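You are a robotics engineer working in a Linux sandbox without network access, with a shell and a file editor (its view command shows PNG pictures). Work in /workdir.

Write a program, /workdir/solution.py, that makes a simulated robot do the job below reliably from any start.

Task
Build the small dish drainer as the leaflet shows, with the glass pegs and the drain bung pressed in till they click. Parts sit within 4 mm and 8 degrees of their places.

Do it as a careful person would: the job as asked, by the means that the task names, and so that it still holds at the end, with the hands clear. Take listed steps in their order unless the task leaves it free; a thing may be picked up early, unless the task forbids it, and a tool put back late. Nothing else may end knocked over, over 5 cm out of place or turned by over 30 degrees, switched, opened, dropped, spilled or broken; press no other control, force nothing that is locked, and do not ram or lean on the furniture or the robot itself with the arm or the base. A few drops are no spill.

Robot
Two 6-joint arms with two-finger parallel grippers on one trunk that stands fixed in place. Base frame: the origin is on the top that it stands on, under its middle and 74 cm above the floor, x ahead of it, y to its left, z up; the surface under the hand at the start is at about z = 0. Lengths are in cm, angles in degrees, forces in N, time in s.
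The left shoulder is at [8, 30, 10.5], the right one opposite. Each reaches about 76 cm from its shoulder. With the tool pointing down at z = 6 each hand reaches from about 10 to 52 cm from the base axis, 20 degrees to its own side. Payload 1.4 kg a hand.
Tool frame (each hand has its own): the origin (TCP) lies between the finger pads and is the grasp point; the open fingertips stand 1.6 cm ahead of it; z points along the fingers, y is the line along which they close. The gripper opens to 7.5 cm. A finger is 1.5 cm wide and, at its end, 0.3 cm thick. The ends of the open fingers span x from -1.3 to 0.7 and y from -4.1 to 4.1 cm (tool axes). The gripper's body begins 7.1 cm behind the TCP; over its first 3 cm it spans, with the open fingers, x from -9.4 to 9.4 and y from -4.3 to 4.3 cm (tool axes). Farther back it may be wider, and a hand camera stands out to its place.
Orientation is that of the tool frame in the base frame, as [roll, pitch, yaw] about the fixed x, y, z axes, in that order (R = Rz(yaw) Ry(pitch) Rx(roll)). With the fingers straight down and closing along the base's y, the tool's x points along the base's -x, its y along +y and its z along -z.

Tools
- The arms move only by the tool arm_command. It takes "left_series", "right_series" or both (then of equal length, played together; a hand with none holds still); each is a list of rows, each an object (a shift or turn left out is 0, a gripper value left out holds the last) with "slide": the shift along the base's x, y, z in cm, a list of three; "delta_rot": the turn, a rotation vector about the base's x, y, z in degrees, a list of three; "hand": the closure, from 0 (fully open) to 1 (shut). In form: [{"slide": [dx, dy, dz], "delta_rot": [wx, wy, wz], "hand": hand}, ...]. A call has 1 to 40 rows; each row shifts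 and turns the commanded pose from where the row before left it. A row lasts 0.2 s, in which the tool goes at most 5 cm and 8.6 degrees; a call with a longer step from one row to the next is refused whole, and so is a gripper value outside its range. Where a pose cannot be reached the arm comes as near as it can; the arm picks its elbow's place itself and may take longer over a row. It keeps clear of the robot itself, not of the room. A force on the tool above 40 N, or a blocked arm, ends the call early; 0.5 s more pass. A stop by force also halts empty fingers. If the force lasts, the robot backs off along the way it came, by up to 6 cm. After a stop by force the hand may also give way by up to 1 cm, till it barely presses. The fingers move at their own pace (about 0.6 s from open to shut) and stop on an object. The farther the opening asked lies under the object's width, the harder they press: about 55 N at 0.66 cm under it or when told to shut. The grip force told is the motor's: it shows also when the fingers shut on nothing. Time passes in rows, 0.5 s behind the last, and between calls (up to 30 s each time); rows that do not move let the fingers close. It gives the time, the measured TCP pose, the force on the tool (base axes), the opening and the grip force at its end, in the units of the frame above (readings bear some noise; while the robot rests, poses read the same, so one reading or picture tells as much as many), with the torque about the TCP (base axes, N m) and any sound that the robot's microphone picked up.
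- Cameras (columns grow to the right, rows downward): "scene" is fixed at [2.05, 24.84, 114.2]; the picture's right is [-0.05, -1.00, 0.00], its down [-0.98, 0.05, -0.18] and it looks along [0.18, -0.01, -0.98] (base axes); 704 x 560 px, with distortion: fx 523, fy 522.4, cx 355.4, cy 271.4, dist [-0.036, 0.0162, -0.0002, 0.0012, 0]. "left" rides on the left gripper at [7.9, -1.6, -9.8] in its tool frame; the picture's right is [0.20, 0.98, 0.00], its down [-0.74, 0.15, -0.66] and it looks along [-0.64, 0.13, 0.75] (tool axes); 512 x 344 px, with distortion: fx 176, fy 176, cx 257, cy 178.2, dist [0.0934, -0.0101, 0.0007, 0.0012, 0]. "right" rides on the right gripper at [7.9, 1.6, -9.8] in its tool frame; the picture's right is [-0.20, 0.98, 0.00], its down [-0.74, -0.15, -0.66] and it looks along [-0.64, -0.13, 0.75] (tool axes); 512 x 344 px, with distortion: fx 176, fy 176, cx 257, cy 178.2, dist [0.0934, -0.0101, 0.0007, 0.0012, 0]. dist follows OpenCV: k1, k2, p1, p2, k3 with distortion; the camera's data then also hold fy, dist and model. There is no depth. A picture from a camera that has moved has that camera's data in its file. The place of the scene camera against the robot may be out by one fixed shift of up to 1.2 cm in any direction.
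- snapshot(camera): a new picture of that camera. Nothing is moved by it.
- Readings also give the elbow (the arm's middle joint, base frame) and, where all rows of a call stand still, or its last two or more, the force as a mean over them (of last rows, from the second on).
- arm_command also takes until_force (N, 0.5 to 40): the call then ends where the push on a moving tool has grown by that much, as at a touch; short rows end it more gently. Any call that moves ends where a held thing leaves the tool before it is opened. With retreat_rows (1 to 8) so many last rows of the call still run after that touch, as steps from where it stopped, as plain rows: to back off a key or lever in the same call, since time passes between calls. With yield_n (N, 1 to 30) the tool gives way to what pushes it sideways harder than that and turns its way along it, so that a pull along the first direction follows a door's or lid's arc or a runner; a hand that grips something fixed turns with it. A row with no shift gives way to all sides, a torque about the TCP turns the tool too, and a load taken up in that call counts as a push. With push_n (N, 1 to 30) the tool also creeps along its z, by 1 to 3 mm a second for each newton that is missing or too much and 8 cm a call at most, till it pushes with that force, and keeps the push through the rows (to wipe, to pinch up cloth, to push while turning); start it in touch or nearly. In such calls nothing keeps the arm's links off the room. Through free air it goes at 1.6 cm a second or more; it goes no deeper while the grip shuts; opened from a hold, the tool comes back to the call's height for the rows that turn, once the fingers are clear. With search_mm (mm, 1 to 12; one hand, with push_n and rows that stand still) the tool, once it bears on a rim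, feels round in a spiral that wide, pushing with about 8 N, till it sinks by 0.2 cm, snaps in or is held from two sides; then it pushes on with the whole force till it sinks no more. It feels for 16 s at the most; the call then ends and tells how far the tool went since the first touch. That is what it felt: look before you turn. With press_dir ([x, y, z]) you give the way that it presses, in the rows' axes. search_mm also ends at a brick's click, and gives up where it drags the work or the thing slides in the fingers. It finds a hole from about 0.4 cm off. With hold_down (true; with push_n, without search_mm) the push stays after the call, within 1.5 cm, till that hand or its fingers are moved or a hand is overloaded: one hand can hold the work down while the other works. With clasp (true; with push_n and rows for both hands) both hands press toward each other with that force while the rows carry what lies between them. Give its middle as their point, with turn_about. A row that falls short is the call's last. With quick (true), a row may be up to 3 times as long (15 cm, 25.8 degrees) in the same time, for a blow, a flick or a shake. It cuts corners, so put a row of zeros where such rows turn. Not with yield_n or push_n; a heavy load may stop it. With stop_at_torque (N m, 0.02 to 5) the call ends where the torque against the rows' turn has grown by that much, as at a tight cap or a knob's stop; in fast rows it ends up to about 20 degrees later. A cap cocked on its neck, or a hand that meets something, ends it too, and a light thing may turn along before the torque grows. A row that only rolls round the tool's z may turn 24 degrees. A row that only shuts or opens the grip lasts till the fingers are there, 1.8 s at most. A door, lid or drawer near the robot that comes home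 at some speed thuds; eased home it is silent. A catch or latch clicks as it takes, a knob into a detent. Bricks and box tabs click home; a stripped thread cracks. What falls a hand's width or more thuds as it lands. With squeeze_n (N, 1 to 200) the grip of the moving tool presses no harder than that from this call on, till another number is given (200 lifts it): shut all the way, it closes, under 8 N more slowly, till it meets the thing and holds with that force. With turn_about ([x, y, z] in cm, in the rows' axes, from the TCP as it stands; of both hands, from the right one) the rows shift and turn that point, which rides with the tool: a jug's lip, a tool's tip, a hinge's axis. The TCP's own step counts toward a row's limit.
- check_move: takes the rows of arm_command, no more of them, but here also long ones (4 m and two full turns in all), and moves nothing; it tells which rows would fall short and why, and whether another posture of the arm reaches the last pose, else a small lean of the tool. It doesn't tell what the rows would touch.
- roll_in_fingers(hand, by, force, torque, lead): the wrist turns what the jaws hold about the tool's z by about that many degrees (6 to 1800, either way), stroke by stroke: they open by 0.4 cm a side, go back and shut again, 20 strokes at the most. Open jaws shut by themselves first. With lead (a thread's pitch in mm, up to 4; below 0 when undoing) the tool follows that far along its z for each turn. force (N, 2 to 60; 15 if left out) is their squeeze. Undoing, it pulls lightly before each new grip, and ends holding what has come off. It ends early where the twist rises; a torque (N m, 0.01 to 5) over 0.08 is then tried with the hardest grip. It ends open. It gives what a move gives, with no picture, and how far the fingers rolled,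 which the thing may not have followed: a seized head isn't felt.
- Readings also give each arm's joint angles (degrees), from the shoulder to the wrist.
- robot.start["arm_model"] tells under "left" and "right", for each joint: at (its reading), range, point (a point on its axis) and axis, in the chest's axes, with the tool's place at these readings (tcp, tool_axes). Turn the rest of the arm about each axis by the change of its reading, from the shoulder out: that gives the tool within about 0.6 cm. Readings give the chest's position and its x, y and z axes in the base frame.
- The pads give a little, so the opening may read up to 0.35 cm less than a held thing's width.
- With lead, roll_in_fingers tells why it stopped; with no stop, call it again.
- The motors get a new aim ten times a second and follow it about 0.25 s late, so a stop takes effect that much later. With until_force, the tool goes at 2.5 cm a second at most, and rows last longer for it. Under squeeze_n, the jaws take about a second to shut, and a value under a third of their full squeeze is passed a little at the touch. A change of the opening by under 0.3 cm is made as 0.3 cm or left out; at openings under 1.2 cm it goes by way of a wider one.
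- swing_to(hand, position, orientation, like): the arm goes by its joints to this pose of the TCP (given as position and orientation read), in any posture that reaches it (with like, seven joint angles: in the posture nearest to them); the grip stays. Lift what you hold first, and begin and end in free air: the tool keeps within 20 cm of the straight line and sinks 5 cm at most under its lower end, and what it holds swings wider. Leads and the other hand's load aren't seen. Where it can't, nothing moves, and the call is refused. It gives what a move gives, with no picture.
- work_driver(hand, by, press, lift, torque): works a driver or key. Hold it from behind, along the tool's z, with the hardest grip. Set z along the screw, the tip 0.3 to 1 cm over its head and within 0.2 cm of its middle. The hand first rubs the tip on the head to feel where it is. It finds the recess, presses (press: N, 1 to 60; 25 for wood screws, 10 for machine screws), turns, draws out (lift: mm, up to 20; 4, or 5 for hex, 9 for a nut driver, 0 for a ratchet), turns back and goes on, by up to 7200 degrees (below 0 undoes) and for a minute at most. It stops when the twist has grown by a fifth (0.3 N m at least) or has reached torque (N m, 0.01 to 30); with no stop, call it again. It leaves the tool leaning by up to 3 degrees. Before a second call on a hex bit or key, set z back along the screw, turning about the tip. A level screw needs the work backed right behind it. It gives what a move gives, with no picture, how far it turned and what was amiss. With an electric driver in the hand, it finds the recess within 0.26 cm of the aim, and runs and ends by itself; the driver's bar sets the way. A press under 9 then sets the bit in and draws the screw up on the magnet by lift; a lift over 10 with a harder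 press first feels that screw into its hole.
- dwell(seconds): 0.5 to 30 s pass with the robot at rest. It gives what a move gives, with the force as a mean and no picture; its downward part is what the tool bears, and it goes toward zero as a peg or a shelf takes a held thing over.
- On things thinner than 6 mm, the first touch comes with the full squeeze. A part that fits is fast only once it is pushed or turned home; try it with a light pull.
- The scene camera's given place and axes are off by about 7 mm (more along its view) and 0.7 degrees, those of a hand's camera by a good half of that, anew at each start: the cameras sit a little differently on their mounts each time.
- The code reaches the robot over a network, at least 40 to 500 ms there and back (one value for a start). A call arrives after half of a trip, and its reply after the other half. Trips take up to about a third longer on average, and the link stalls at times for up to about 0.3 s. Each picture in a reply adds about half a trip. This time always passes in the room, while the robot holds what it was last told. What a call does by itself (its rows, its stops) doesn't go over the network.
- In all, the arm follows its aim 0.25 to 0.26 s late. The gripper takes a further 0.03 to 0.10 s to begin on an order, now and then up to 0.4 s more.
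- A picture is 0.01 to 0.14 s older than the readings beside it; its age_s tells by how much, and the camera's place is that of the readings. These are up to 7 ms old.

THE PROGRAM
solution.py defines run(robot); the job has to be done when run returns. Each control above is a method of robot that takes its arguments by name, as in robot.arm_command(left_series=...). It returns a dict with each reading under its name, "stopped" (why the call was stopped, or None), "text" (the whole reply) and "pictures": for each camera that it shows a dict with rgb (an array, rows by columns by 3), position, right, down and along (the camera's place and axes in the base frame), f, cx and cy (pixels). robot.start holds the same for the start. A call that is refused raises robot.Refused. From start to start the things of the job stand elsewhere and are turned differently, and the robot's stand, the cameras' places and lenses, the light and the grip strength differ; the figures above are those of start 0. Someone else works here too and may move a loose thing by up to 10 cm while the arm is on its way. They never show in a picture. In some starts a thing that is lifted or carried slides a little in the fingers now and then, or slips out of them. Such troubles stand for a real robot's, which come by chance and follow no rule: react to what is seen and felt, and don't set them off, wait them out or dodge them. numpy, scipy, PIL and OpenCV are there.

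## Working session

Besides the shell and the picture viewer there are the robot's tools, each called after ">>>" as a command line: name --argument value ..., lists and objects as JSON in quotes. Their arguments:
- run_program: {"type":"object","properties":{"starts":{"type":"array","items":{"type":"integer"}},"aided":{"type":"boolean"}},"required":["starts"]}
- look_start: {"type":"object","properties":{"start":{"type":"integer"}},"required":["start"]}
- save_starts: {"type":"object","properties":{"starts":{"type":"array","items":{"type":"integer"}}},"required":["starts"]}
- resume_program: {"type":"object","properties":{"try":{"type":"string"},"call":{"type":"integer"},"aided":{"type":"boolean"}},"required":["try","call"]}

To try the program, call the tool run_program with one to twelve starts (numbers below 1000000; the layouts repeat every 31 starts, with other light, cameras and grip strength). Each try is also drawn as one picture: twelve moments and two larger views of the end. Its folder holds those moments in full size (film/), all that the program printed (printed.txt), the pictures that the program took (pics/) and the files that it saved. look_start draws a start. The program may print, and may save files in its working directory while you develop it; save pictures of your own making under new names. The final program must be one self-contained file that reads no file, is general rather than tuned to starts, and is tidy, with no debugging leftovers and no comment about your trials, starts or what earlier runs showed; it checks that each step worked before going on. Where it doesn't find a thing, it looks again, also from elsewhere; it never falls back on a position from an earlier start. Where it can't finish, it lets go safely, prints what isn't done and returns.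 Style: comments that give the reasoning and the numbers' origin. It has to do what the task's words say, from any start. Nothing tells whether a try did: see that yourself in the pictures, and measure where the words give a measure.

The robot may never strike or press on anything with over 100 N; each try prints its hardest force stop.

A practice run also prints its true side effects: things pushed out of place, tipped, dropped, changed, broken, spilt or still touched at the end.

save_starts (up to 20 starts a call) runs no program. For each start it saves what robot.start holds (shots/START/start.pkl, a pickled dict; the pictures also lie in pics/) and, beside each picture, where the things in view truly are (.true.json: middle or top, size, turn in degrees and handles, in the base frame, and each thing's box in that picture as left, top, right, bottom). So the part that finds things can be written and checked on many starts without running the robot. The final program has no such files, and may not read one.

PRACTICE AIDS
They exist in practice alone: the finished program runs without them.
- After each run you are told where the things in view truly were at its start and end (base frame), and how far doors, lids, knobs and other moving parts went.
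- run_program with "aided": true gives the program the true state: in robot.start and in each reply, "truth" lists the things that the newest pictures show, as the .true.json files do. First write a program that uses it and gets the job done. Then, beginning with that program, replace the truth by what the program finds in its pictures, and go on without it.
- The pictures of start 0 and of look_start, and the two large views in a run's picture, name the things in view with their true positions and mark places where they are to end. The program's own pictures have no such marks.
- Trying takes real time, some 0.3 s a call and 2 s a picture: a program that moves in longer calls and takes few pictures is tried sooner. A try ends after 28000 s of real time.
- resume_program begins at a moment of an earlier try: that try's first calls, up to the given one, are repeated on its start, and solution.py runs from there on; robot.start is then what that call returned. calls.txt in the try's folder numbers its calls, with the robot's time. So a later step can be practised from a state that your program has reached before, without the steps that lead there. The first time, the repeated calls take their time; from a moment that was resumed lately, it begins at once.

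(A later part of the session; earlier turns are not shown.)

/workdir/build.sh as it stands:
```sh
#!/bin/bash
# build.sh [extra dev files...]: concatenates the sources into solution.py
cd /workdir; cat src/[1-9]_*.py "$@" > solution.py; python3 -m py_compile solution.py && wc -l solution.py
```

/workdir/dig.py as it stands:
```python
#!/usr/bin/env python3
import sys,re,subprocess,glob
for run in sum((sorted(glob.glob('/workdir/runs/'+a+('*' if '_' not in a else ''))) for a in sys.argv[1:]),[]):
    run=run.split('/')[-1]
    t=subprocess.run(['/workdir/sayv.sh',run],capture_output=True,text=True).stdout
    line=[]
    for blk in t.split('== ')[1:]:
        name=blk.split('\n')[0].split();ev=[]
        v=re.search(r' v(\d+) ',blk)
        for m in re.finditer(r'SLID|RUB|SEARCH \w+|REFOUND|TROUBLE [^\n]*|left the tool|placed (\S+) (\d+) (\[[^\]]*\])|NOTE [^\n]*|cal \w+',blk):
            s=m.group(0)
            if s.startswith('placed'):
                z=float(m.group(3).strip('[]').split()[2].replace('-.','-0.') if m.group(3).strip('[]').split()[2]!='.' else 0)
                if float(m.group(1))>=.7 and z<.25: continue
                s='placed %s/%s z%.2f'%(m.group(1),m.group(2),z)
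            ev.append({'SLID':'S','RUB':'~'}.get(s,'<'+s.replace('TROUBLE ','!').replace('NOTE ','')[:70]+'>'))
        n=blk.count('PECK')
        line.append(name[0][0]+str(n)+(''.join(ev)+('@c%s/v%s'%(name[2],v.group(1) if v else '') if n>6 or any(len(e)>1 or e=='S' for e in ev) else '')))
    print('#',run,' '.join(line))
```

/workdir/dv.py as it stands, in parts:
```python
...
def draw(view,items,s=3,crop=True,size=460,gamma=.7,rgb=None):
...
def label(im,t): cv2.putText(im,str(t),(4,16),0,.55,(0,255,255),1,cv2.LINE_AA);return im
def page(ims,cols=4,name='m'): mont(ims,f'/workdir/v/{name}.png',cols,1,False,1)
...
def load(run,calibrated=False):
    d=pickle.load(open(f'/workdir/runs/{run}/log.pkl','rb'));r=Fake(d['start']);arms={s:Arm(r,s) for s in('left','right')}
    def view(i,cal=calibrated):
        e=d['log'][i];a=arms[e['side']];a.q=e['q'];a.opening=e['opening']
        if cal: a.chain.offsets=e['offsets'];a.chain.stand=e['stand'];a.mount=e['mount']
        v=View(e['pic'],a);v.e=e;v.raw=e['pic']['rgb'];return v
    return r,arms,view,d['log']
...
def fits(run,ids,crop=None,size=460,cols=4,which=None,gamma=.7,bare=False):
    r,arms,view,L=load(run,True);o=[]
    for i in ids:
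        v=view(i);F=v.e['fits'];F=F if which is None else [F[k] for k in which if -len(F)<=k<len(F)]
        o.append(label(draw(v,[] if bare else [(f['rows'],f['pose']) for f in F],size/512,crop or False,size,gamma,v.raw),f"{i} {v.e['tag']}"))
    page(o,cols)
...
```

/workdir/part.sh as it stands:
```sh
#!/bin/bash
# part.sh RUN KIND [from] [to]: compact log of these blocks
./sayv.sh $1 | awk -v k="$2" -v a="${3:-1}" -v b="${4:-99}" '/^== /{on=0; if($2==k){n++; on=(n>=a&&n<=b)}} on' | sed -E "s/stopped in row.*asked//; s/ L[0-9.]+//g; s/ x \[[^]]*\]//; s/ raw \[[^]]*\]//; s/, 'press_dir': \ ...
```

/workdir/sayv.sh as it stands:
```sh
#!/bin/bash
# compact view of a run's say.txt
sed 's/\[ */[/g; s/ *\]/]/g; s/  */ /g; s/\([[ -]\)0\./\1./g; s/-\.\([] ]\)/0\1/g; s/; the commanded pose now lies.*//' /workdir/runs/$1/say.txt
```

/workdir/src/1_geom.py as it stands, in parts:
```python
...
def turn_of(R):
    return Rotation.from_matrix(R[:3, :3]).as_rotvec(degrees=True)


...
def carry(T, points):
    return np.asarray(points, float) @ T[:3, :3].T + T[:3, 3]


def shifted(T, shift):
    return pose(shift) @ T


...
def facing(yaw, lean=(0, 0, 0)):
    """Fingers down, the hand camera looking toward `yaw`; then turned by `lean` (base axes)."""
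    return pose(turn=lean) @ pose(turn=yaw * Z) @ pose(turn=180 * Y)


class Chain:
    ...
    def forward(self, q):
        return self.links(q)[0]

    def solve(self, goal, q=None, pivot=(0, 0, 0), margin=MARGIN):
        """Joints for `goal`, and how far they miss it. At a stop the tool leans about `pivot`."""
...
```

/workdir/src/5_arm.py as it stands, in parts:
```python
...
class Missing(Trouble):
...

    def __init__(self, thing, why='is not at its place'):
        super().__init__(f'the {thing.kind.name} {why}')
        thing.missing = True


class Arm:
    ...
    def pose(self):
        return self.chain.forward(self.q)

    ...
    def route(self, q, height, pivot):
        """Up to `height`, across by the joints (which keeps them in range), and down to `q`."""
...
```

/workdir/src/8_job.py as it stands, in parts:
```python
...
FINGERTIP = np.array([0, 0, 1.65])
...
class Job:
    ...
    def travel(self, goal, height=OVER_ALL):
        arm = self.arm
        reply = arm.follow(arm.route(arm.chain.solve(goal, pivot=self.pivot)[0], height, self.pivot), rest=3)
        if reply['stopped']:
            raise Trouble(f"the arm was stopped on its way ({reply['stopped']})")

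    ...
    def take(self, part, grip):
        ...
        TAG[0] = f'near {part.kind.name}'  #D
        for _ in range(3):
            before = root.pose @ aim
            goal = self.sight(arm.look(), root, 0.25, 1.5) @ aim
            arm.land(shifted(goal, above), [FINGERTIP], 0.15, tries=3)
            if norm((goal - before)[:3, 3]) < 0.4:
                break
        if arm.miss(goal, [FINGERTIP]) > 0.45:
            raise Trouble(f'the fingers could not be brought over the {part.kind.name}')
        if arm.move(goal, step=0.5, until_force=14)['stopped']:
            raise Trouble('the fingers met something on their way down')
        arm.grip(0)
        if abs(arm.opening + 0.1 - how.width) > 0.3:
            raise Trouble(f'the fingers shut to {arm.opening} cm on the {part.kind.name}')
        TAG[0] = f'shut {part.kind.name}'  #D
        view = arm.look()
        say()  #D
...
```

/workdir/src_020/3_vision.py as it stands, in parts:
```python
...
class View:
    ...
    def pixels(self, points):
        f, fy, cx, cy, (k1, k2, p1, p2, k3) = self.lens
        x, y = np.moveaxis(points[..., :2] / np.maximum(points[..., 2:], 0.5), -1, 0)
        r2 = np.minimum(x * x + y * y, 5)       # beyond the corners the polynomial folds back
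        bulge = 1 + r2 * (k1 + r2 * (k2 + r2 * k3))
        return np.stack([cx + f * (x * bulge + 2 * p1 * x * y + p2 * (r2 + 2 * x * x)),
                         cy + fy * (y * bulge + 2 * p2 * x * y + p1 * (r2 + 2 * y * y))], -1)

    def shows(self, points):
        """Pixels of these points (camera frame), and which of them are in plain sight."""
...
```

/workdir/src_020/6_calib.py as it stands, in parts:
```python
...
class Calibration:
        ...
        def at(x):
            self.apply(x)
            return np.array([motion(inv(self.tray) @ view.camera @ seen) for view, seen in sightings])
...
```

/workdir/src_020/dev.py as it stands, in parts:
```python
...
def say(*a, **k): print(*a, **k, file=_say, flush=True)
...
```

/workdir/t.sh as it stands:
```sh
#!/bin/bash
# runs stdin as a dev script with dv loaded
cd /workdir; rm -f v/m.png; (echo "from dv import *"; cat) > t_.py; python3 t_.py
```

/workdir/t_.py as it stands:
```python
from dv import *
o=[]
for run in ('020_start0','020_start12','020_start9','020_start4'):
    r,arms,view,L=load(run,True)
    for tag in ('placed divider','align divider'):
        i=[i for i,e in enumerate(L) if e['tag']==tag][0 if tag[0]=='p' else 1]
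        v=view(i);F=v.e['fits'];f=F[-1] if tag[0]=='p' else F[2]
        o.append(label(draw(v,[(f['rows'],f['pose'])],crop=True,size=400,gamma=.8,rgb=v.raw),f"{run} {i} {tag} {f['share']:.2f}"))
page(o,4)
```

```bash
cd /workdir && sed -i "s/if float(m.group(1))>=.7 and z<.25: continue/if float(m.group(1))>=.6 and z<.3: continue/; s/SLID|RUB|/SLID|RUB|pin [a-z ]+ \\\\S+|/" dig.py && ./dig.py 021 | sed 's/the fingers //g; s/ is not at its place//g; s/<feel \([-.0-9]*\) [^>]*>/<f\1>/g' | cut -c1-520
```

```text
# 021_start1 r1 r1 h2 h1 h2 h1 h1 h1 h1 c1 d1S@c281/v81 p1 p1 p1 p1 b1
# 021_start11 r1 r2 h3 h2 h1 h1 h1 h1 h2<placed .58/88 z0.34>@c247/v69 c0<!the cup>@c278/v76 c12<SEARCH cup>~<f.25>~S~S<f.28>@c291/v80 d4 p1 p1 p1 p1 b2S<f.71>@c528/v128
# 021_start12 r2~ r0<!the rail>@c54/v19 r2<SEARCH rail>~@c62/v22 h2 h1 h1 h1 h1 h1 h1 c1 d1 p1 p3 p2 p1<placed .90/79 z0.41>@c418/v115 b1
# 021_start14 r1 r1 h1 h1 h1 h1 h1 h1 h1 c6S~<f-.02>~@c249/v74 d1 p1 p1 p1 p1 b1
# 021_start16 r2~ r1S@c57/v19 h1 h2 h1 h2 h3 h2 h1 c0<cal right><!the cup>@c285/v80 c1<SEARCH cup>@c302/v83 d3 p1<placed 1.00/56 z0.33><not home>@c364/v98 p0<!the base>@c388/v106 p0<SEARCH base><!the base was not found>@c394/v p0<SEARCH base><!the base was not found>@c418/v p0<SEARCH base><!the base was not found>@c442/v p0<SEARCH base><!the base was not found>@c466/v b0<SEARCH base><!the base was not found>@c490/v
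# 021_start17 r6~<f.02>~S@c22/v11 r2~ h6<f-.26>@c114/v29 h1 h2 h1 h2 h1 h1 c2 d1 p1 p1 p1 p1 b1
# 021_start20 r1 r1 h2 h1 h1 h1 h1 h2 h1 c0<!the cup>@c253/v74 c1<SEARCH cup>@c264/v78 d1 p1 p1 p1 p1 b1<placed .75/52 z0.37><not home>@c423/v120 b0<!met something on their way down>@c455/v128 b0<!met something on their way down>@c464/v130 b0<!met something on their way down>@c473/v132 b0<!met something on their way down>@c483/v134 b0<!met something on their way down>@c492/v136 b0<!met something on their way down>@c502/v138
# 021_start21 r2 r1 h1 h1 h1 h1 h1 h1 h1 c1 d1 p1 p1 p1 p1 b20<f.43><f-.35><f.21><f.30>S<f-.24><f-.00>S<f.24><f.11><!the bung did not go into its seat>@c398/v116 b20<f.16><f.07><f.16><!the bung did not go into its seat>@c551/v131 b20<f.08><f.08><f.10><!the bung did not go into its seat>@c660/v143 b17<f.09><f.09><f.07><placed 1.00/53 z0.40><placed .81/42 z0.46><not home>@c772/v155 b0<!shut to .0 cm on the bung>@c881/v168 b0S<placed .72/47 z0.42><not home>@c891/v170 b0<!shut to .0 cm on the bung>@c908/v176
# 021_start22 r2~ r3~ h6<f-.33>@c90/v27 h2 h3 h2 h1 h1 h1 c0<!the cup slipped out of the fingers>@c305/v79 c1<SEARCH cup>@c318/v83 d1 p1 p1 p1 p1 b0<!no grip on the bung can be reached>@c473/v b0<!no grip on the bung can be reached>@c475/v b0<!no grip on the bung can be reached>@c477/v b0<!no grip on the bung can be reached>@c479/v b0<!no grip on the bung can be reached>@c481/v b0<!no grip on the bung can be reached>@c483/v b0<!no grip on the bung can be reached>@c485/v
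# 021_start5 r0<!the rail>@c22/v11 r1<SEARCH rail>@c36/v15 r2 h1 h1 h1 h1 h1 h1 h3 c1 d20<cal right><f.13><f.00><f-.20><f.11><f.22><f-.33>S<!the divider did not go into its seat>@c300/v90 d11<f-.14><f-.36><f.14><f.05><f.06>S<f-.19>@c456/v105 p2 p1 p1 p1 b1
# 021_start8 r1 r0<!the rail slipped out of the fingers>@c47/v18 r2<SEARCH rail>@c61/v22 h2 h2 h1 h1 h1 h3<f-.09>@c224/v64 h1 c2 d1 p1 p1 p1 p1 b0<!the bung>@c449/v121 b1<SEARCH bung>@c456/v124
# 021_start9 r2 r1 h2 h1 h1 h1 h1 h1 h1 c1 d1 p2 p1 p1 p1 b1
```

```bash
cd /workdir && W=250 ./part.sh 021_start20 bung 1 2 | grep -v "^ v.*base.*held" | cut -c1-250; echo; W=220 ./part.sh 021_start21 bung 1 1 | head -24; ./sayv.sh 021_start22 | sed -n 2p; ./sayv.sh 021_start9 | grep -B3 -A2 "over 40\|above 40\|more than 40\|stopped.*40" | cut -c1-250 | head
```

```text
== bung 0 423
 v120 bung 1.00 51 [-.1 -.05 -.19 .16 .07 -.01] v121 bung 1.00 46 [-.03 .19 -.15 .16 .06 .01]
 v122 bung 1.00 32 [-.12 .13 -.11 .12 .08 -.01] shut 1.28 [.01 .01 .11 .04 -.25 .14] axis [-.03 .18 -.98] [80.13 40.56 73.94 78.22 86.67 -2.24]
 v123 base .78 123 [.12 .27 0 .01 .02 .24]
 PECK [. .] [-.02 -.03 .28 -.04 .16 .15] [-1.3 .1 1.7] 1.27
 >445 t988 l p [19.48 16.21 4.63] z [.18 .04 -.98] F [-.7 .1 .7] op 1.27 {'until_force': 5}  
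 DOWN [-.06 .01 .27 .14 .28 .07]
 >446 t990 l p [19.42 16.24 4.59] z [.19 .04 -.98] F [-1.3 . 5.1] op 1.27 {'push_n': 28} stopped in row 4 (left hand): the force on the tool passed its limit at 42 N (the readings are from after the stop) ['stops so far: 1, the hardest at 42 N', 'sto
 >447 t993 l p [19.25 16.46 4.6] z [.18 .05 -.98] F [-.3 -.1 3.] op 1.27 {'push_n': 1} ['stops so far: 1, the hardest at 42 N', 'stops so far=1, the hardest at 42 N']
 >448 t995 l p [19.46 16.52 4.56] z [.21 .06 -.98] F [-.3 -.1 4.3] op 1.28 {'push_n': 30} stopped in row 5 (left hand): the force on the tool passed its limit at 42 N (the readings are from after the stop) ['stops so far: 2, the hardest at 42 N', 'st
 >449 t997 l p [19.24 16.7 4.61] z [.2 .06 -.98] F [. 1.1 1.] op 1.27 {'push_n': 1} ['stops so far: 2, the hardest at 42 N', 'stops so far=2, the hardest at 42 N']
 >450 t998 l p [19.24 16.71 4.58] z [.2 .06 -.98] F [-.9 -.3 -.6] op 2.38 ['stops so far: 2, the hardest at 42 N', 'stops so far=2, the hardest at 42 N']
 >451 t1000 l p [19.2 16.73 6.29] z [.2 .06 -.98] F [.6 -.9 -1.4] op 2.38 ['stops so far: 2, the hardest at 42 N', 'stops so far=2, the hardest at 42 N']
 >452 t1004 l p [17.62 9.36 15.73] z [.22 .01 -.98] F [.4 .9 -.6] op 2.38 ['stops so far: 2, the hardest at 42 N', 'stops so far=2, the hardest at 42 N']
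 v126 base .83 64 [.05 .02 .35 -.08 .13 .03] placed .91 44 [.14 -.27 -.36 .31 .32 0] height -.34
 >454 t1007 l p [15.84 21.78 17.7] z [.3 -.5 -.81] F [.9 -.6 1.8] op 2.38 ['stops so far: 2, the hardest at 42 N', 'stops so far=2, the hardest at 42 N']
 v127 base .79 63 [-1.08 -.62 -.1 -.13 .58 .38] placed .75 52 [-.01 -.11 .37 .03 -.7 0] height .39
NOTE not home
== bung 1 455
 >456 t1016 l p [15.39 17.44 15.29] z [.33 -.04 -.94] F [.8 .9 -1.3] op 2.38 ['stops so far: 2, the hardest at 42 N', 'stops so far=2, the hardest at 42 N']
 v128 base .71 1126 [.5 .28 .08 -.02 .06 -.58] >458 t1017 l p [15.4 17.44 15.3] z [.33 -.05 -.94] F [.1 1.3 -1.7] op 2.38 ['stops so far: 2, the hardest at 42 N', 'stops so far=2, the hardest at 42 N']
 >459 t1020 l p [18.79 16.38 6.62] z [.35 -.04 -.93] F [. -.2 1.3] op 2.38 ['stops so far: 2, the hardest at 42 N', 'stops so far=2, the hardest at 42 N']
 v129 base .77 514 [.19 .07 .03 .19 .07 .1] >461 t1023 l p [18.64 16.19 5.46] z [.34 -.06 -.94] F [.4 . 1.4] op 2.38 ['stops so far: 2, the hardest at 42 N', 'stops so far=2, the hardest at 42 N']
 >462 t1025 l p [18.45 16.29 3.87] z [.34 -.05 -.94] F [-1. 1.4 2.1] op 2.41 {'until_force': 14}  ['stops so far: 2, the hardest at 42 N', 'stops so far=2, the hardest at 42 N']

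TROUBLE the fingers met something on their way down
 >463 t1026 l p [18.45 16.29 3.88] z [.34 -.05 -.94] F [.5 -.3 .3] op 3.61 ['stops so far: 2, the hardest at 42 N', 'stops so far=2, the hardest at 42 N']
 >464 t1030 l p [18.39 16.18 15.54] z [.34 -.05 -.94] F [-.2 .7 -1.5] op 3.61 ['stops so far: 2, the hardest at 42 N', 'stops so far=2, the hardest at 42 N']

== bung 0 398
 v116 bung 1.00 43 [-.1 -.22 -.17 .12 .07 -.02] v117 bung .93 41 [-.03 -.02 -.18 .1 .04 -.01]
 v118 bung .68 31 [.04 -.16 -.21 .12 .04 -.01] shut 1.26 [.05 0 .02 .06 .32 -.07] axis [.06 -.34 -.94] [77.89 -5.59 131.22 31.73 89.95 -1.73]
 v119 base .91 334 [-.08 .01 -.06 .17 -.08 .38]
 v120 base .92 223 [.05 .14 -.01 -.02 . .] held .61 .62 31 [.01 -.02 -.01 0 -.01 .] [.03 -.09 -.05 -1.38 -.26 .] off [.01 .57 3.29 .92 .19 .63]
 v121 base .91 210 [.16 .07 0 -.05 .02 -.25] held .65 .65 31 [. 0 -.01 .01 -.01 .] [.01 -.03 -.03 -.44 -.09 .] off [.09 .04 2.42 -.19 .06 -.25]
 PECK [. .] [. .03 2.05 .02 -.01 -.04] [. 1.5 -.2] 1.26
 >420 t847 l p [22.4 21. 5.12] z [.31 -.14 -.94] F [.1 .4 1.1] op 1.26 {'push_n': 3} ["left hand out of reach, approached as far as the arm can: row 1 (row 1: the arm would meet the robot's body; short by .0 cm and .0 de
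 NOTE feel .43 [-.48 -.21 1.22 .58 . .06] [.1 .4 1.1]
 >422 t851 l p [22.33 21.7 6.56] z [.31 -.15 -.94] F [.5 .1 1.9] op 1.26 ["left hand out of reach, approached as far as the arm can: row 6 (row 6: the arm would meet the robot's body; short by .4 cm and .0 degrees)"]
 >423 t852 l p [22.45 21.53 6.36] z [.31 -.16 -.94] F [.3 .6 1.5] op 1.26 ["left hand out of reach, approached as far as the arm can: row 5 (row 5: the arm would meet the robot's body; short by .3 cm and .0 degrees)"]
 >424 t854 l p [22.48 21.53 6.5] z [.31 -.16 -.94] F [-.2 -.3 1.] op 1.26 ["left hand out of reach, approached as far as the arm can: row 7 (row 7: the arm would meet the robot's body; short by .4 cm and .0 degrees)"]
 PECK [. .] [.09 -.04 2.06 -.54 .69 -.63] [-.5 -.2 .7] 1.26
 >430 t871 l p [22.56 20.89 4.77] z [.32 -.14 -.94] F [-.1 .6 1.3] op 1.26 {'push_n': 3} ["left hand out of reach, approached as far as the arm can: row 1 (row 1: the arm would meet the robot's body; short by .0 cm and .
 NOTE feel -.35 [-.46 -.44 .44 .02 -.21 0] [-.1 .6 1.3]
 v122 base .89 180 [.07 .02 .02 -.01 -.08 -.22] held .68 .68 31 [. -.03 .03 -.04 -.01 .] [.01 -.06 .05 -.96 -.17 .] off [-.43 -.75 1.83 -.34 -.28 .14]
 >433 t875 l p [22.52 21.62 6.56] z [.32 -.16 -.93] F [.5 -.9 -.4] op 1.26 ["left hand out of reach, approached as far as the arm can: row 4 (row 4: the arm would meet the robot's body; short by .3 cm and .0 degrees)"]
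 >434 t876 l p [22.25 21.65 6.74] z [.31 -.17 -.94] F [. 1.1 1.] op 1.26 ["left hand out of reach, approached as far as the arm can: row 5 (row 5: the arm would meet the robot's body; short by .3 cm and .0 degrees)"]
 >435 t877 l p [22.43 21.55 6.63] z [.31 -.17 -.93] F [. -.5 .2] op 1.26 ["left hand out of reach, approached as far as the arm can: row 3 (row 3: the arm would meet the robot's body; short by .3 cm and .0 degrees)"]
 PECK [. .] [.1 .02 2.69 -.65 .83 -1.03] [.2 .5 -.4] 1.26
 >441 t897 l p [22.53 20.97 4.98] z [.31 -.14 -.94] F [.7 -.5 1.] op 1.26 {'push_n': 3} ["left hand out of reach, approached as far as the arm can: row 1 (row 1: the arm would meet the robot's body; short by .0 cm and .0
 NOTE feel .21 [-.42 -.43 .99 .35 -.2 .17] [.7 -.5 1.]
 >443 t900 l p [22.53 21.64 6.81] z [.32 -.16 -.93] F [1.2 -1.6 .8] op 1.26 ["left hand out of reach, approached as far as the arm can: row 5 (row 5: the arm would meet the robot's body; short by .3 cm and .0 degrees)"]
 >444 t901 l p [22.19 21.62 6.84] z [.31 -.17 -.94] F [-.4 1.6 1.8] op 1.26 ["left hand out of reach, approached as far as the arm can: row 5 (row 5: the arm would meet the robot's body; short by .3 cm and .0 degrees)"]
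rail (array([43.46, 16.77]), 90); rail (array([43.46, 47.68]), 90); hoop stand (array([20.03, 64.1]), 169); cup (array([19.68, 5.05]), 84); peg stand (array([34.73, -1.09]), 67); divider stand (array([23.55, -4.07]), 74); bung (array([5.69, 6.01]), 0); 
```

```bash
cd /workdir && cat > ex8.py <<'E'

def run(robot):
    job=Job(robot);arm=job.arm
    job.travel(shifted(facing(0),(28,15,16)))
    def check(T,show=False):
        q,miss=arm.chain.solve(T)
        if miss>.05: return '.'
        path=arm.route(q,14,FINGERTIP);path=path[::-1][::3][::-1]
        P=[arm.told.forward(x) for x in [arm.q,*path]]
        rows=[{'slide':list(b[:3,3]-a[:3,3]),'delta_rot':list(turn_of(b[:3,:3]@a[:3,:3].T))} for a,b in zip(P,P[1:])]
        r=robot.check_move(left_series=rows)
        if show: say(len(rows),{k:v for k,v in r.items() if k!='pictures'})
        t=r['text']
        return 'B' if 'body' in t else 'J' if 'short' in t and 'joint' in t else 'o'
    check(shifted(facing(-30),(30,20,5)),True)
    check(shifted(facing(-30,20*pose(turn=-30*Z)[:3,:3]@-Y),(21,22,5)),True)
    for z in (4.5,11):
      for yaw in (0,90):
        say('z',z,'yaw',yaw)
        for lean in (0,10,20,30):
            R=pose(turn=-30*Z)[:3,:3]
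            say(lean,''.join(check(shifted(facing(-30+yaw,lean*R@-Y),np.r_[8,30,z]+r*R@X)) for r in range(10,26,2)))
    say('mast')
    for side in (0,12):
      for lean in (0,-15,-30):
        o=''
        for yaw in range(0,360,20):
            T=shifted(facing(yaw),(5.7,6,1.55))@pose(turn=lean*Y)
            s=np.sign(T[:3,1]@(5.7,6,0))
            o+=check(T@pose(turn=s*side*X)@pose(-1.6*Z))
        say(side,lean,o)
E
./build.sh src/dev.py ex8.py; ./t.sh <<'E'
o=[]
r,arms,view,L=load('021_start20',True)
for i in (124,125,126,127,129):
    v=view(i);print(i,[ (t['centre'],t['tilt']) for t in v.e['truth'] if 'bung' in t['name']]);f=v.e['fits'][-1]
    c=v.pixels(carry(inv(v.camera),[(19.0,16.3,2)]))[0]
    o.append(label(draw(v,[],crop=(*c,90),size=380,gamma=.7,rgb=v.raw),f"{i} {v.e['tag']}"))
r,arms,view,L=load('021_start22',True)
for i in range(2,11):
    v=view(i);at,seen=v.shows(carry(inv(v.camera),np.array([(0,0,2.),(5.7,6,1)])))
    if seen.all() and len(o)<8: o.append(label(draw(v,[],crop=(*at.mean(0),130),size=380,gamma=.7,rgb=v.raw),f"{i} mast"))
page(o,4)
E
```

```text
1672 solution.py
124 [([18.9, 16.9, 5.7], 1)]
125 [([18.5, 16.5, 4.5], 1)]
126 [([18.6, 16.2, 2.6], 13)]
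127 [([18.6, 16.2, 2.6], 13)]
129 []
```

>>> run_program --starts '[22]'

```text
start 22: the program ran to its end; ended at 36 s after 198 calls; force stops 0; side effects: none; picture: runs/022_start22/film.png
truly, at the start (base frame, cm): drainer base middle [26.6, 32.6, 1.2], turned -98.0 degrees; drainer rail middle [44.0, 48.0, 0.9], turned -90.0 degrees; drainer rail middle [44.0, 17.0, 0.9], turned -90.0 degrees; plate hoop middle [10.5, 66.4, 5.1], turned -11.0 degrees; plate hoop middle [13.8, 65.7, 5.1], turned -11.0 degrees; plate hoop middle [17.2, 65.1, 5.1], turned -11.0 degrees; plate hoop middle [20.5, 64.4, 5.1], turned -11.0 degrees; plate hoop middle [23.9, 63.8, 5.1], turned -11.0 degrees; plate hoop middle [27.2, 63.2, 5.1], turned -11.0 degrees; plate hoop middle [30.5, 62.5, 5.1], turned -11.0 degrees; cutlery cup middle [20.0, 5.5, 4.3], turned -96.0 degrees; cup divider middle [23.9, -3.6, 5.7], turned -107.0 degrees; glass peg middle [33.7, 2.9, 5.6], turned -113.0 degrees; glass peg middle [38.8, 0.7, 5.6], turned -113.0 degrees; glass peg middle [31.5, -2.3, 5.6], turned -113.0 degrees; glass peg middle [36.6, -4.5, 5.6], turned -113.0 degrees
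truly, at the end (base frame, cm): drainer base middle [26.6, 32.6, 1.2], turned -98.0 degrees; drainer rail middle [44.0, 48.0, 0.9], turned -90.0 degrees; drainer rail middle [44.0, 17.0, 0.9], turned -90.0 degrees; plate hoop middle [10.5, 66.4, 5.1], turned -11.0 degrees; plate hoop middle [13.8, 65.7, 5.1], turned -11.0 degrees; plate hoop middle [17.2, 65.1, 5.1], turned -11.0 degrees; plate hoop middle [20.5, 64.4, 5.1], turned -11.0 degrees; plate hoop middle [23.9, 63.8, 5.1], turned -11.0 degrees; plate hoop middle [27.2, 63.2, 5.1], turned -11.0 degrees; plate hoop middle [30.5, 62.5, 5.1], turned -11.0 degrees; cutlery cup middle [20.0, 5.5, 4.3], turned -96.0 degrees; cup divider middle [23.9, -3.6, 5.7], turned -107.0 degrees; glass peg middle [36.6, -4.5, 5.6], turned -113.0 degrees; drain bung middle [6.0, 6.3, 1.3], turned -52.0 degrees; black filter cartridge middle [42.5, -25.5, 4.0], turned -90.0 degrees; white filter cartridge middle [33.5, -25.5, 4.0], turned -90.0 degrees
```

View /workdir/v/m.png

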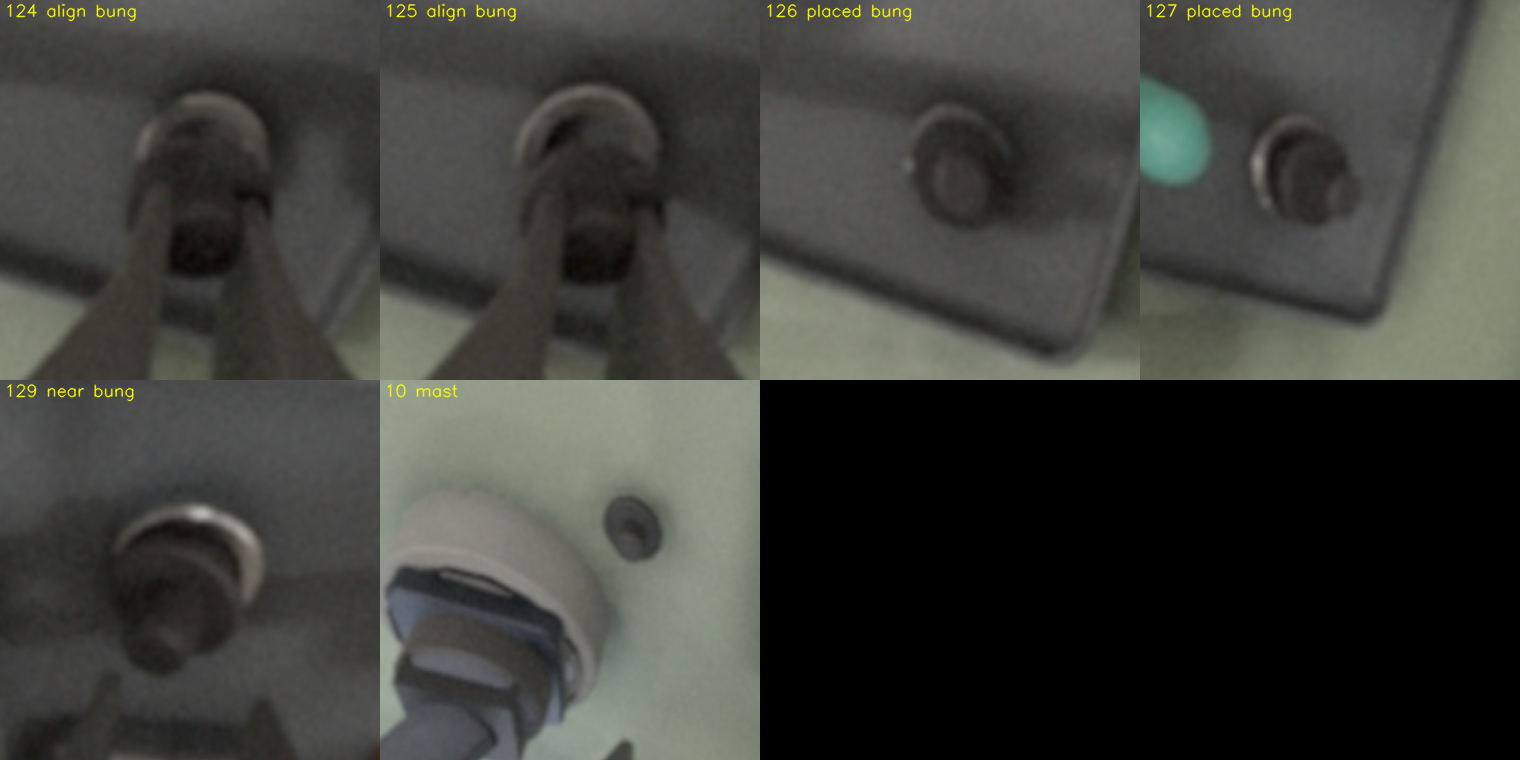

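```bash
cd /workdir && cut -c1-900 runs/022_start22/say.txt; ./sayv.sh 021_start9 | grep -B2 -m1 "passed its limit" | cut -c1-330;  W=200 ./part.sh 021_start20 bung 1 1 | grep "held"
```

```text
4 {'stopped': None, 'text': 'every row is in reach', 'every row is in reach': ''}
4 {'stopped': None, 'text': "left hand would fall short: row 4 (row 4: the arm would meet the robot's body; short by 4.6 cm and 0.0 degrees; no clear posture reaches the last pose from here; it does with the tool turned by [7.0, 13.0, 0.0] degrees about the base axes)", 'left hand would fall short': "row 4 (row 4: the arm would meet the robot's body; short by 4.6 cm and 0.0 degrees; no clear posture reaches the last pose from here; it does with the tool turned by [7.0, 13.0, 0.0] degrees about the base axes)"}
z 4.5 yaw 0
0 BBoooooo
10 BBBBoooo
20 BBBBBooo
30 BBBBBooo
z 4.5 yaw 90
0 Booooooo
10 BBoooooo
20 BBoooooo
30 BBoooooo
z 11 yaw 0
0 oooooooo
10 oooooooo
20 BBoooooo
30 BBBBoooo
z 11 yaw 90
0 .ooooooo
10 oooooooo
20 Booooooo
30 BBoooooo
mast
0 0 BB......BBBBBBBBBB
0 -15 BB......BBBoBBBBBB
0 -30 B........BooooBBBB
12 0 oo......BBBBBBBBBB
12 -15 BB......BBBoBBBBBB
12 -30 B........ooooooBBB
 >431 t866 l p [20.64 15.46 4.27] z [.18 .04 -.98] F [.9 -1.6 .2] op 1.25 {'until_force': 5} stopped in row 2 (left hand): the force on the tool changed by as much as was asked 
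 DOWN [-.13 .06 .49 .09 .27 .04]
 >432 t868 l p [20.66 15.52 3.72] z [.19 .04 -.98] F [-2.5 .7 5.4] op 1.3 {'push_n': 28, 'press_dir': [0, 0, -1]} stopped in row 6 (left hand): the force on the tool passed its limit at 43 N (the readings are from after the stop) ['heard: snap', 'stops so far: 1, the hardest at 43 N', 'heard=snap', 'stops so far=1, the hardest a
 v124 base .78 73 [.2 -.05 -.05 .12 -.15 -.02] held .84 .83 32 [. 0 -.02 . -.01 0] [.03 -.04 -.12 -.61 -.13 0] off [-.43 .25 3.47 .4 1.12 -.65]
 v125 base .77 60 [.04 .17 .29 .13 -.16 .11] held .64 .65 33 [-.02 -.01 -.02 0 .02 .] [.01 -.06 -.12 -.64 -.11 .] off [.08 -.38 1.94 -.82 -.18 -.4]
```

```bash
cd /workdir && W=210 ./part.sh 021_start16 peg 1 3 | grep -v "^ >"; ./sayv.sh 021_start16 | grep "cal "; ./t.sh <<'E'
fits('021_start16',[104,106,107,108],size=640,cols=2,which=[0])
E
```

```text
== peg 0 364
 v98 peg stand .94 268 [.14 -.34 .21 -.57 -.31 -.57] v99 peg stand .97 270 [.13 -.21 .16 -.51 -.27 .01]
 v100 peg stand .92 224 [.17 -.14 .12 -.27 -.14 1.24] shut 1.29 [.16 .06 .08 -.82 .49 -1.26] axis [.54 0 -.84] [26.5 -2.53 116.72 39.13 103.46 22.92]
 v101 base .94 160 [-.11 .09 .14 .15 .2 .13]
 v102 base .98 213 [-.21 .2 .25 .19 .37 -.36] held .93 .96 67 [-.04 -.05 -.03 .03 .1 .01] [-.06 -.05 -.04 .04 .37 .02] off [-.98 .07 2.79 -.11 2.12 .79]
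 v103 base .98 209 [-.24 -.04 .26 .29 .43 .08] held .93 .93 67 [.02 -.06 -.03 -.06 -.08 -.04] [.05 -.07 -.04 -.07 -.28 -.04] off [.15 .04 2.74 .2 -.24 .81]
 PECK [. .] [-.07 .03 .39 -.21 -.24 .21] [1.5 4.9 1.1] 1.28
 v104 base .99 108 [-.04 -.05 .18 .28 .3 .19] placed .97 40 [.12 .01 -.06 -1.03 1.49 .] height -.02
 v105 base .95 74 [-.28 .02 .17 .27 .38 -.17] placed 1.00 56 [-.08 0 .33 -.1 -.71 .] height .34
NOTE not home
== peg 1 388
 v106 base .45 959 [.35 -.34 .1 -.66 -.83 -.37]
TROUBLE the base is not at its place
== peg 2 394
 SEARCH base

TROUBLE the base was not found
cal left [.94 1. .99 .99 .98 1. 1. 1. 1. .9 .97] [-.01 .96 -.75 1.56 .25 1.85] [. 0 -.39 .2 -1.1 -.49 -.51 -.16]
cal right [.94 .98 .79 .97] [-.41 .07 -.95 -1.96 .14 -.65] [-1.97 -.06 -.13 -.14 -.39 0 .01 .01]
```

View /workdir/v/m.png

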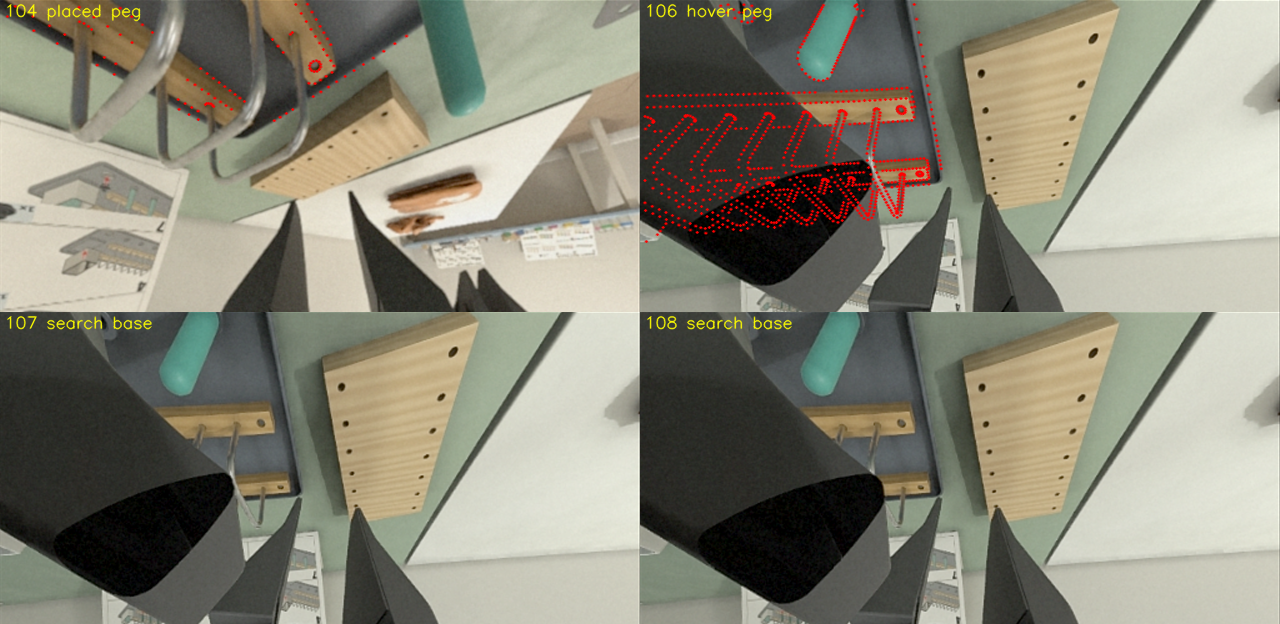

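```bash
cd /workdir && W=330 ./part.sh 021_start16 peg 1 3 | grep "^ >" | head -8; ./t.sh <<'E'
r,arms,view,L=load('021_start16',True)
for i in (103,104,105,106): v=view(i);print(i,L[i]['side'],L[i]['q'],v.arm.pose[:3,3],v.arm.pose[:3,2],v.arm.pose[:3,0])
view(105);a=arms['right']
side=-1
goal=shifted(facing(50 * side, 20 * pose(turn=50 * side * Z)[:3, :3] @ -Y), a.shoulder * (1, 1, 0) + (15, 18 * side, 21))
q=a.chain.solve(goal,pivot=FINGERTIP)[0];print(q)
for x in a.route(q,17,FINGERTIP)[::2]: print(x,a.chain.forward(x)[:3,3])
E
```

```text
 >387 t810 r p [14.67 28.06 15.11] z [.22 .62 -.75] F [2. 1. .2] op 3.18 ['the right forearm leant on something, up to 6 N', 'the right forearm leant on something, up to 6 N=']
 >389 t813 r p [14.53 27.13 15.14] z [.22 .59 -.77] F [1.5 -1. -1.2] op 3.18 ['right hand out of reach, approached as far as the arm can: row 2 (row 2: the arm would meet the other arm; short by 1.6 cm and 2.0 degrees)', 'the right forearm leant on something, up to 11 N', 'the right forearm leant on something, up to 11 N=']
 >390 t814 r p [14.56 27.19 15.22] z [.22 .6 -.77] F [1.9 2.3 -2.5] op 3.18 ['right hand out of reach, approached as far as the arm can: row 1 (row 1: the arm would meet the other arm; short by 1.2 cm and 2.0 degrees)', 'the right forearm leant on something, up to 10 N', 'the right forearm leant on something, up to 10 N=']
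 >391 t816 l p [24.55 30.11 17.51] z [.28 .04 -.96] F [9.8 12.6 5.4] op 2.2 ['left hand out of reach, approached as far as the arm can: row 11 (row 11: the arm would meet the other arm; short by 1.8 cm and 6.0 degrees)', 'the left forearm leant on something, up to 9 N', 'the left forearm leant on something, up to 9 N=']
 >395 t820 l p [24.48 30.06 17.46] z [.28 .04 -.96] F [8.7 12.2 3.9] op 3.4 ['left hand out of reach, approached as far as the arm can: row 1 (row 1: the arm would meet the other arm; short by 2.0 cm and 4.0 degrees)']
 >397 t821 l p [24.45 30.04 17.46] z [.28 .04 -.96] F [8. 10.8 2.1] op 3.4 ['left hand out of reach, approached as far as the arm can: row 1 (row 1: the arm would meet the other arm; short by 2.1 cm and 5.0 degrees)']
 >399 t822 l p [24.53 29.95 17.46] z [.28 .04 -.96] F [7.1 11.6 1.7] op 3.4 ['left hand out of reach, approached as far as the arm can: row 1 (row 1: the arm would meet the other arm; short by 1.8 cm and 3.0 degrees)']
 >401 t823 l p [24.52 29.94 17.47] z [.28 .04 -.96] F [6.8 11. 3.2] op 3.4 ['left hand out of reach, approached as far as the arm can: row 1 (row 1: the arm would meet the other arm; short by 1.9 cm and 5.0 degrees)']
103 right [74.33 50.52 33.65 65.62 92.47  5.63] [19.68 23.13 13.4 ] [ 0.2   0.51 -0.84] [-0.31 -0.78 -0.55]
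104 right [66.66 59.6  14.51 71.75 89.42  0.62] [26.98 22.59 14.7 ] [ 0.24  0.55 -0.8 ] [-0.32 -0.73 -0.6 ]
105 right [81.17 60.08 14.34 67.68 96.54 10.48] [14.61 28.07 15.11] [ 0.22  0.62 -0.75] [-0.28 -0.7  -0.66]
106 left [  5.3  -22.6  110.6   75.15  93.29 -12.86] [24.49 30.09 17.52] [ 0.28  0.04 -0.96] [-0.92  0.28 -0.26]
[-45.71 -10.62  95.25  78.61  91.36   4.25]
[81.16 58.44 14.69 67.22 96.5  10.33] [14.6  28.03 16.64]
[77.41 55.01 17.06 67.18 96.32 10.  ] [18.17 26.52 18.64]
[69.95 51.03 21.8  67.87 96.02  9.65] [24.82 22.86 19.54]
[62.49 47.05 26.54 68.56 95.72  9.3 ] [30.73 18.35 20.36]
[55.03 43.07 31.27 69.26 95.42  8.95] [35.77 13.14 21.11]
[47.57 39.1  36.01 69.95 95.12  8.6 ] [39.86  7.39 21.77]
[40.11 35.12 40.75 70.64 94.82  8.26] [42.95  1.27 22.34]
[32.64 31.14 45.49 71.34 94.52  7.91] [45.01 -5.04 22.8 ]
[25.18 27.16 50.23 72.03 94.22  7.56] [ 46.06 -11.38  23.17]
[17.72 23.19 54.97 72.72 93.91  7.21] [ 46.12 -17.57  23.43]
[10.26 19.21 59.71 73.41 93.61  6.86] [ 45.25 -23.47  23.58]
[ 2.8  15.23 64.45 74.11 93.31  6.51] [ 43.56 -28.93  23.61]
[-4.67 11.25 69.19 74.8  93.01  6.16] [ 41.15 -33.83  23.53]
[-12.13   7.28  73.92  75.49  92.71   5.82] [ 38.14 -38.08  23.33]
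[-19.59   3.3   78.66  76.18  92.41   5.47] [ 34.67 -41.62  23.02]
[-27.05  -0.68  83.4   76.88  92.11   5.12] [ 30.89 -44.4   22.59]
[-34.51  -4.66  88.14  77.57  91.81   4.77] [ 26.94 -46.41  22.04]
[-41.97  -8.63  92.88  78.26  91.51   4.42] [ 22.95 -47.66  21.37]
```

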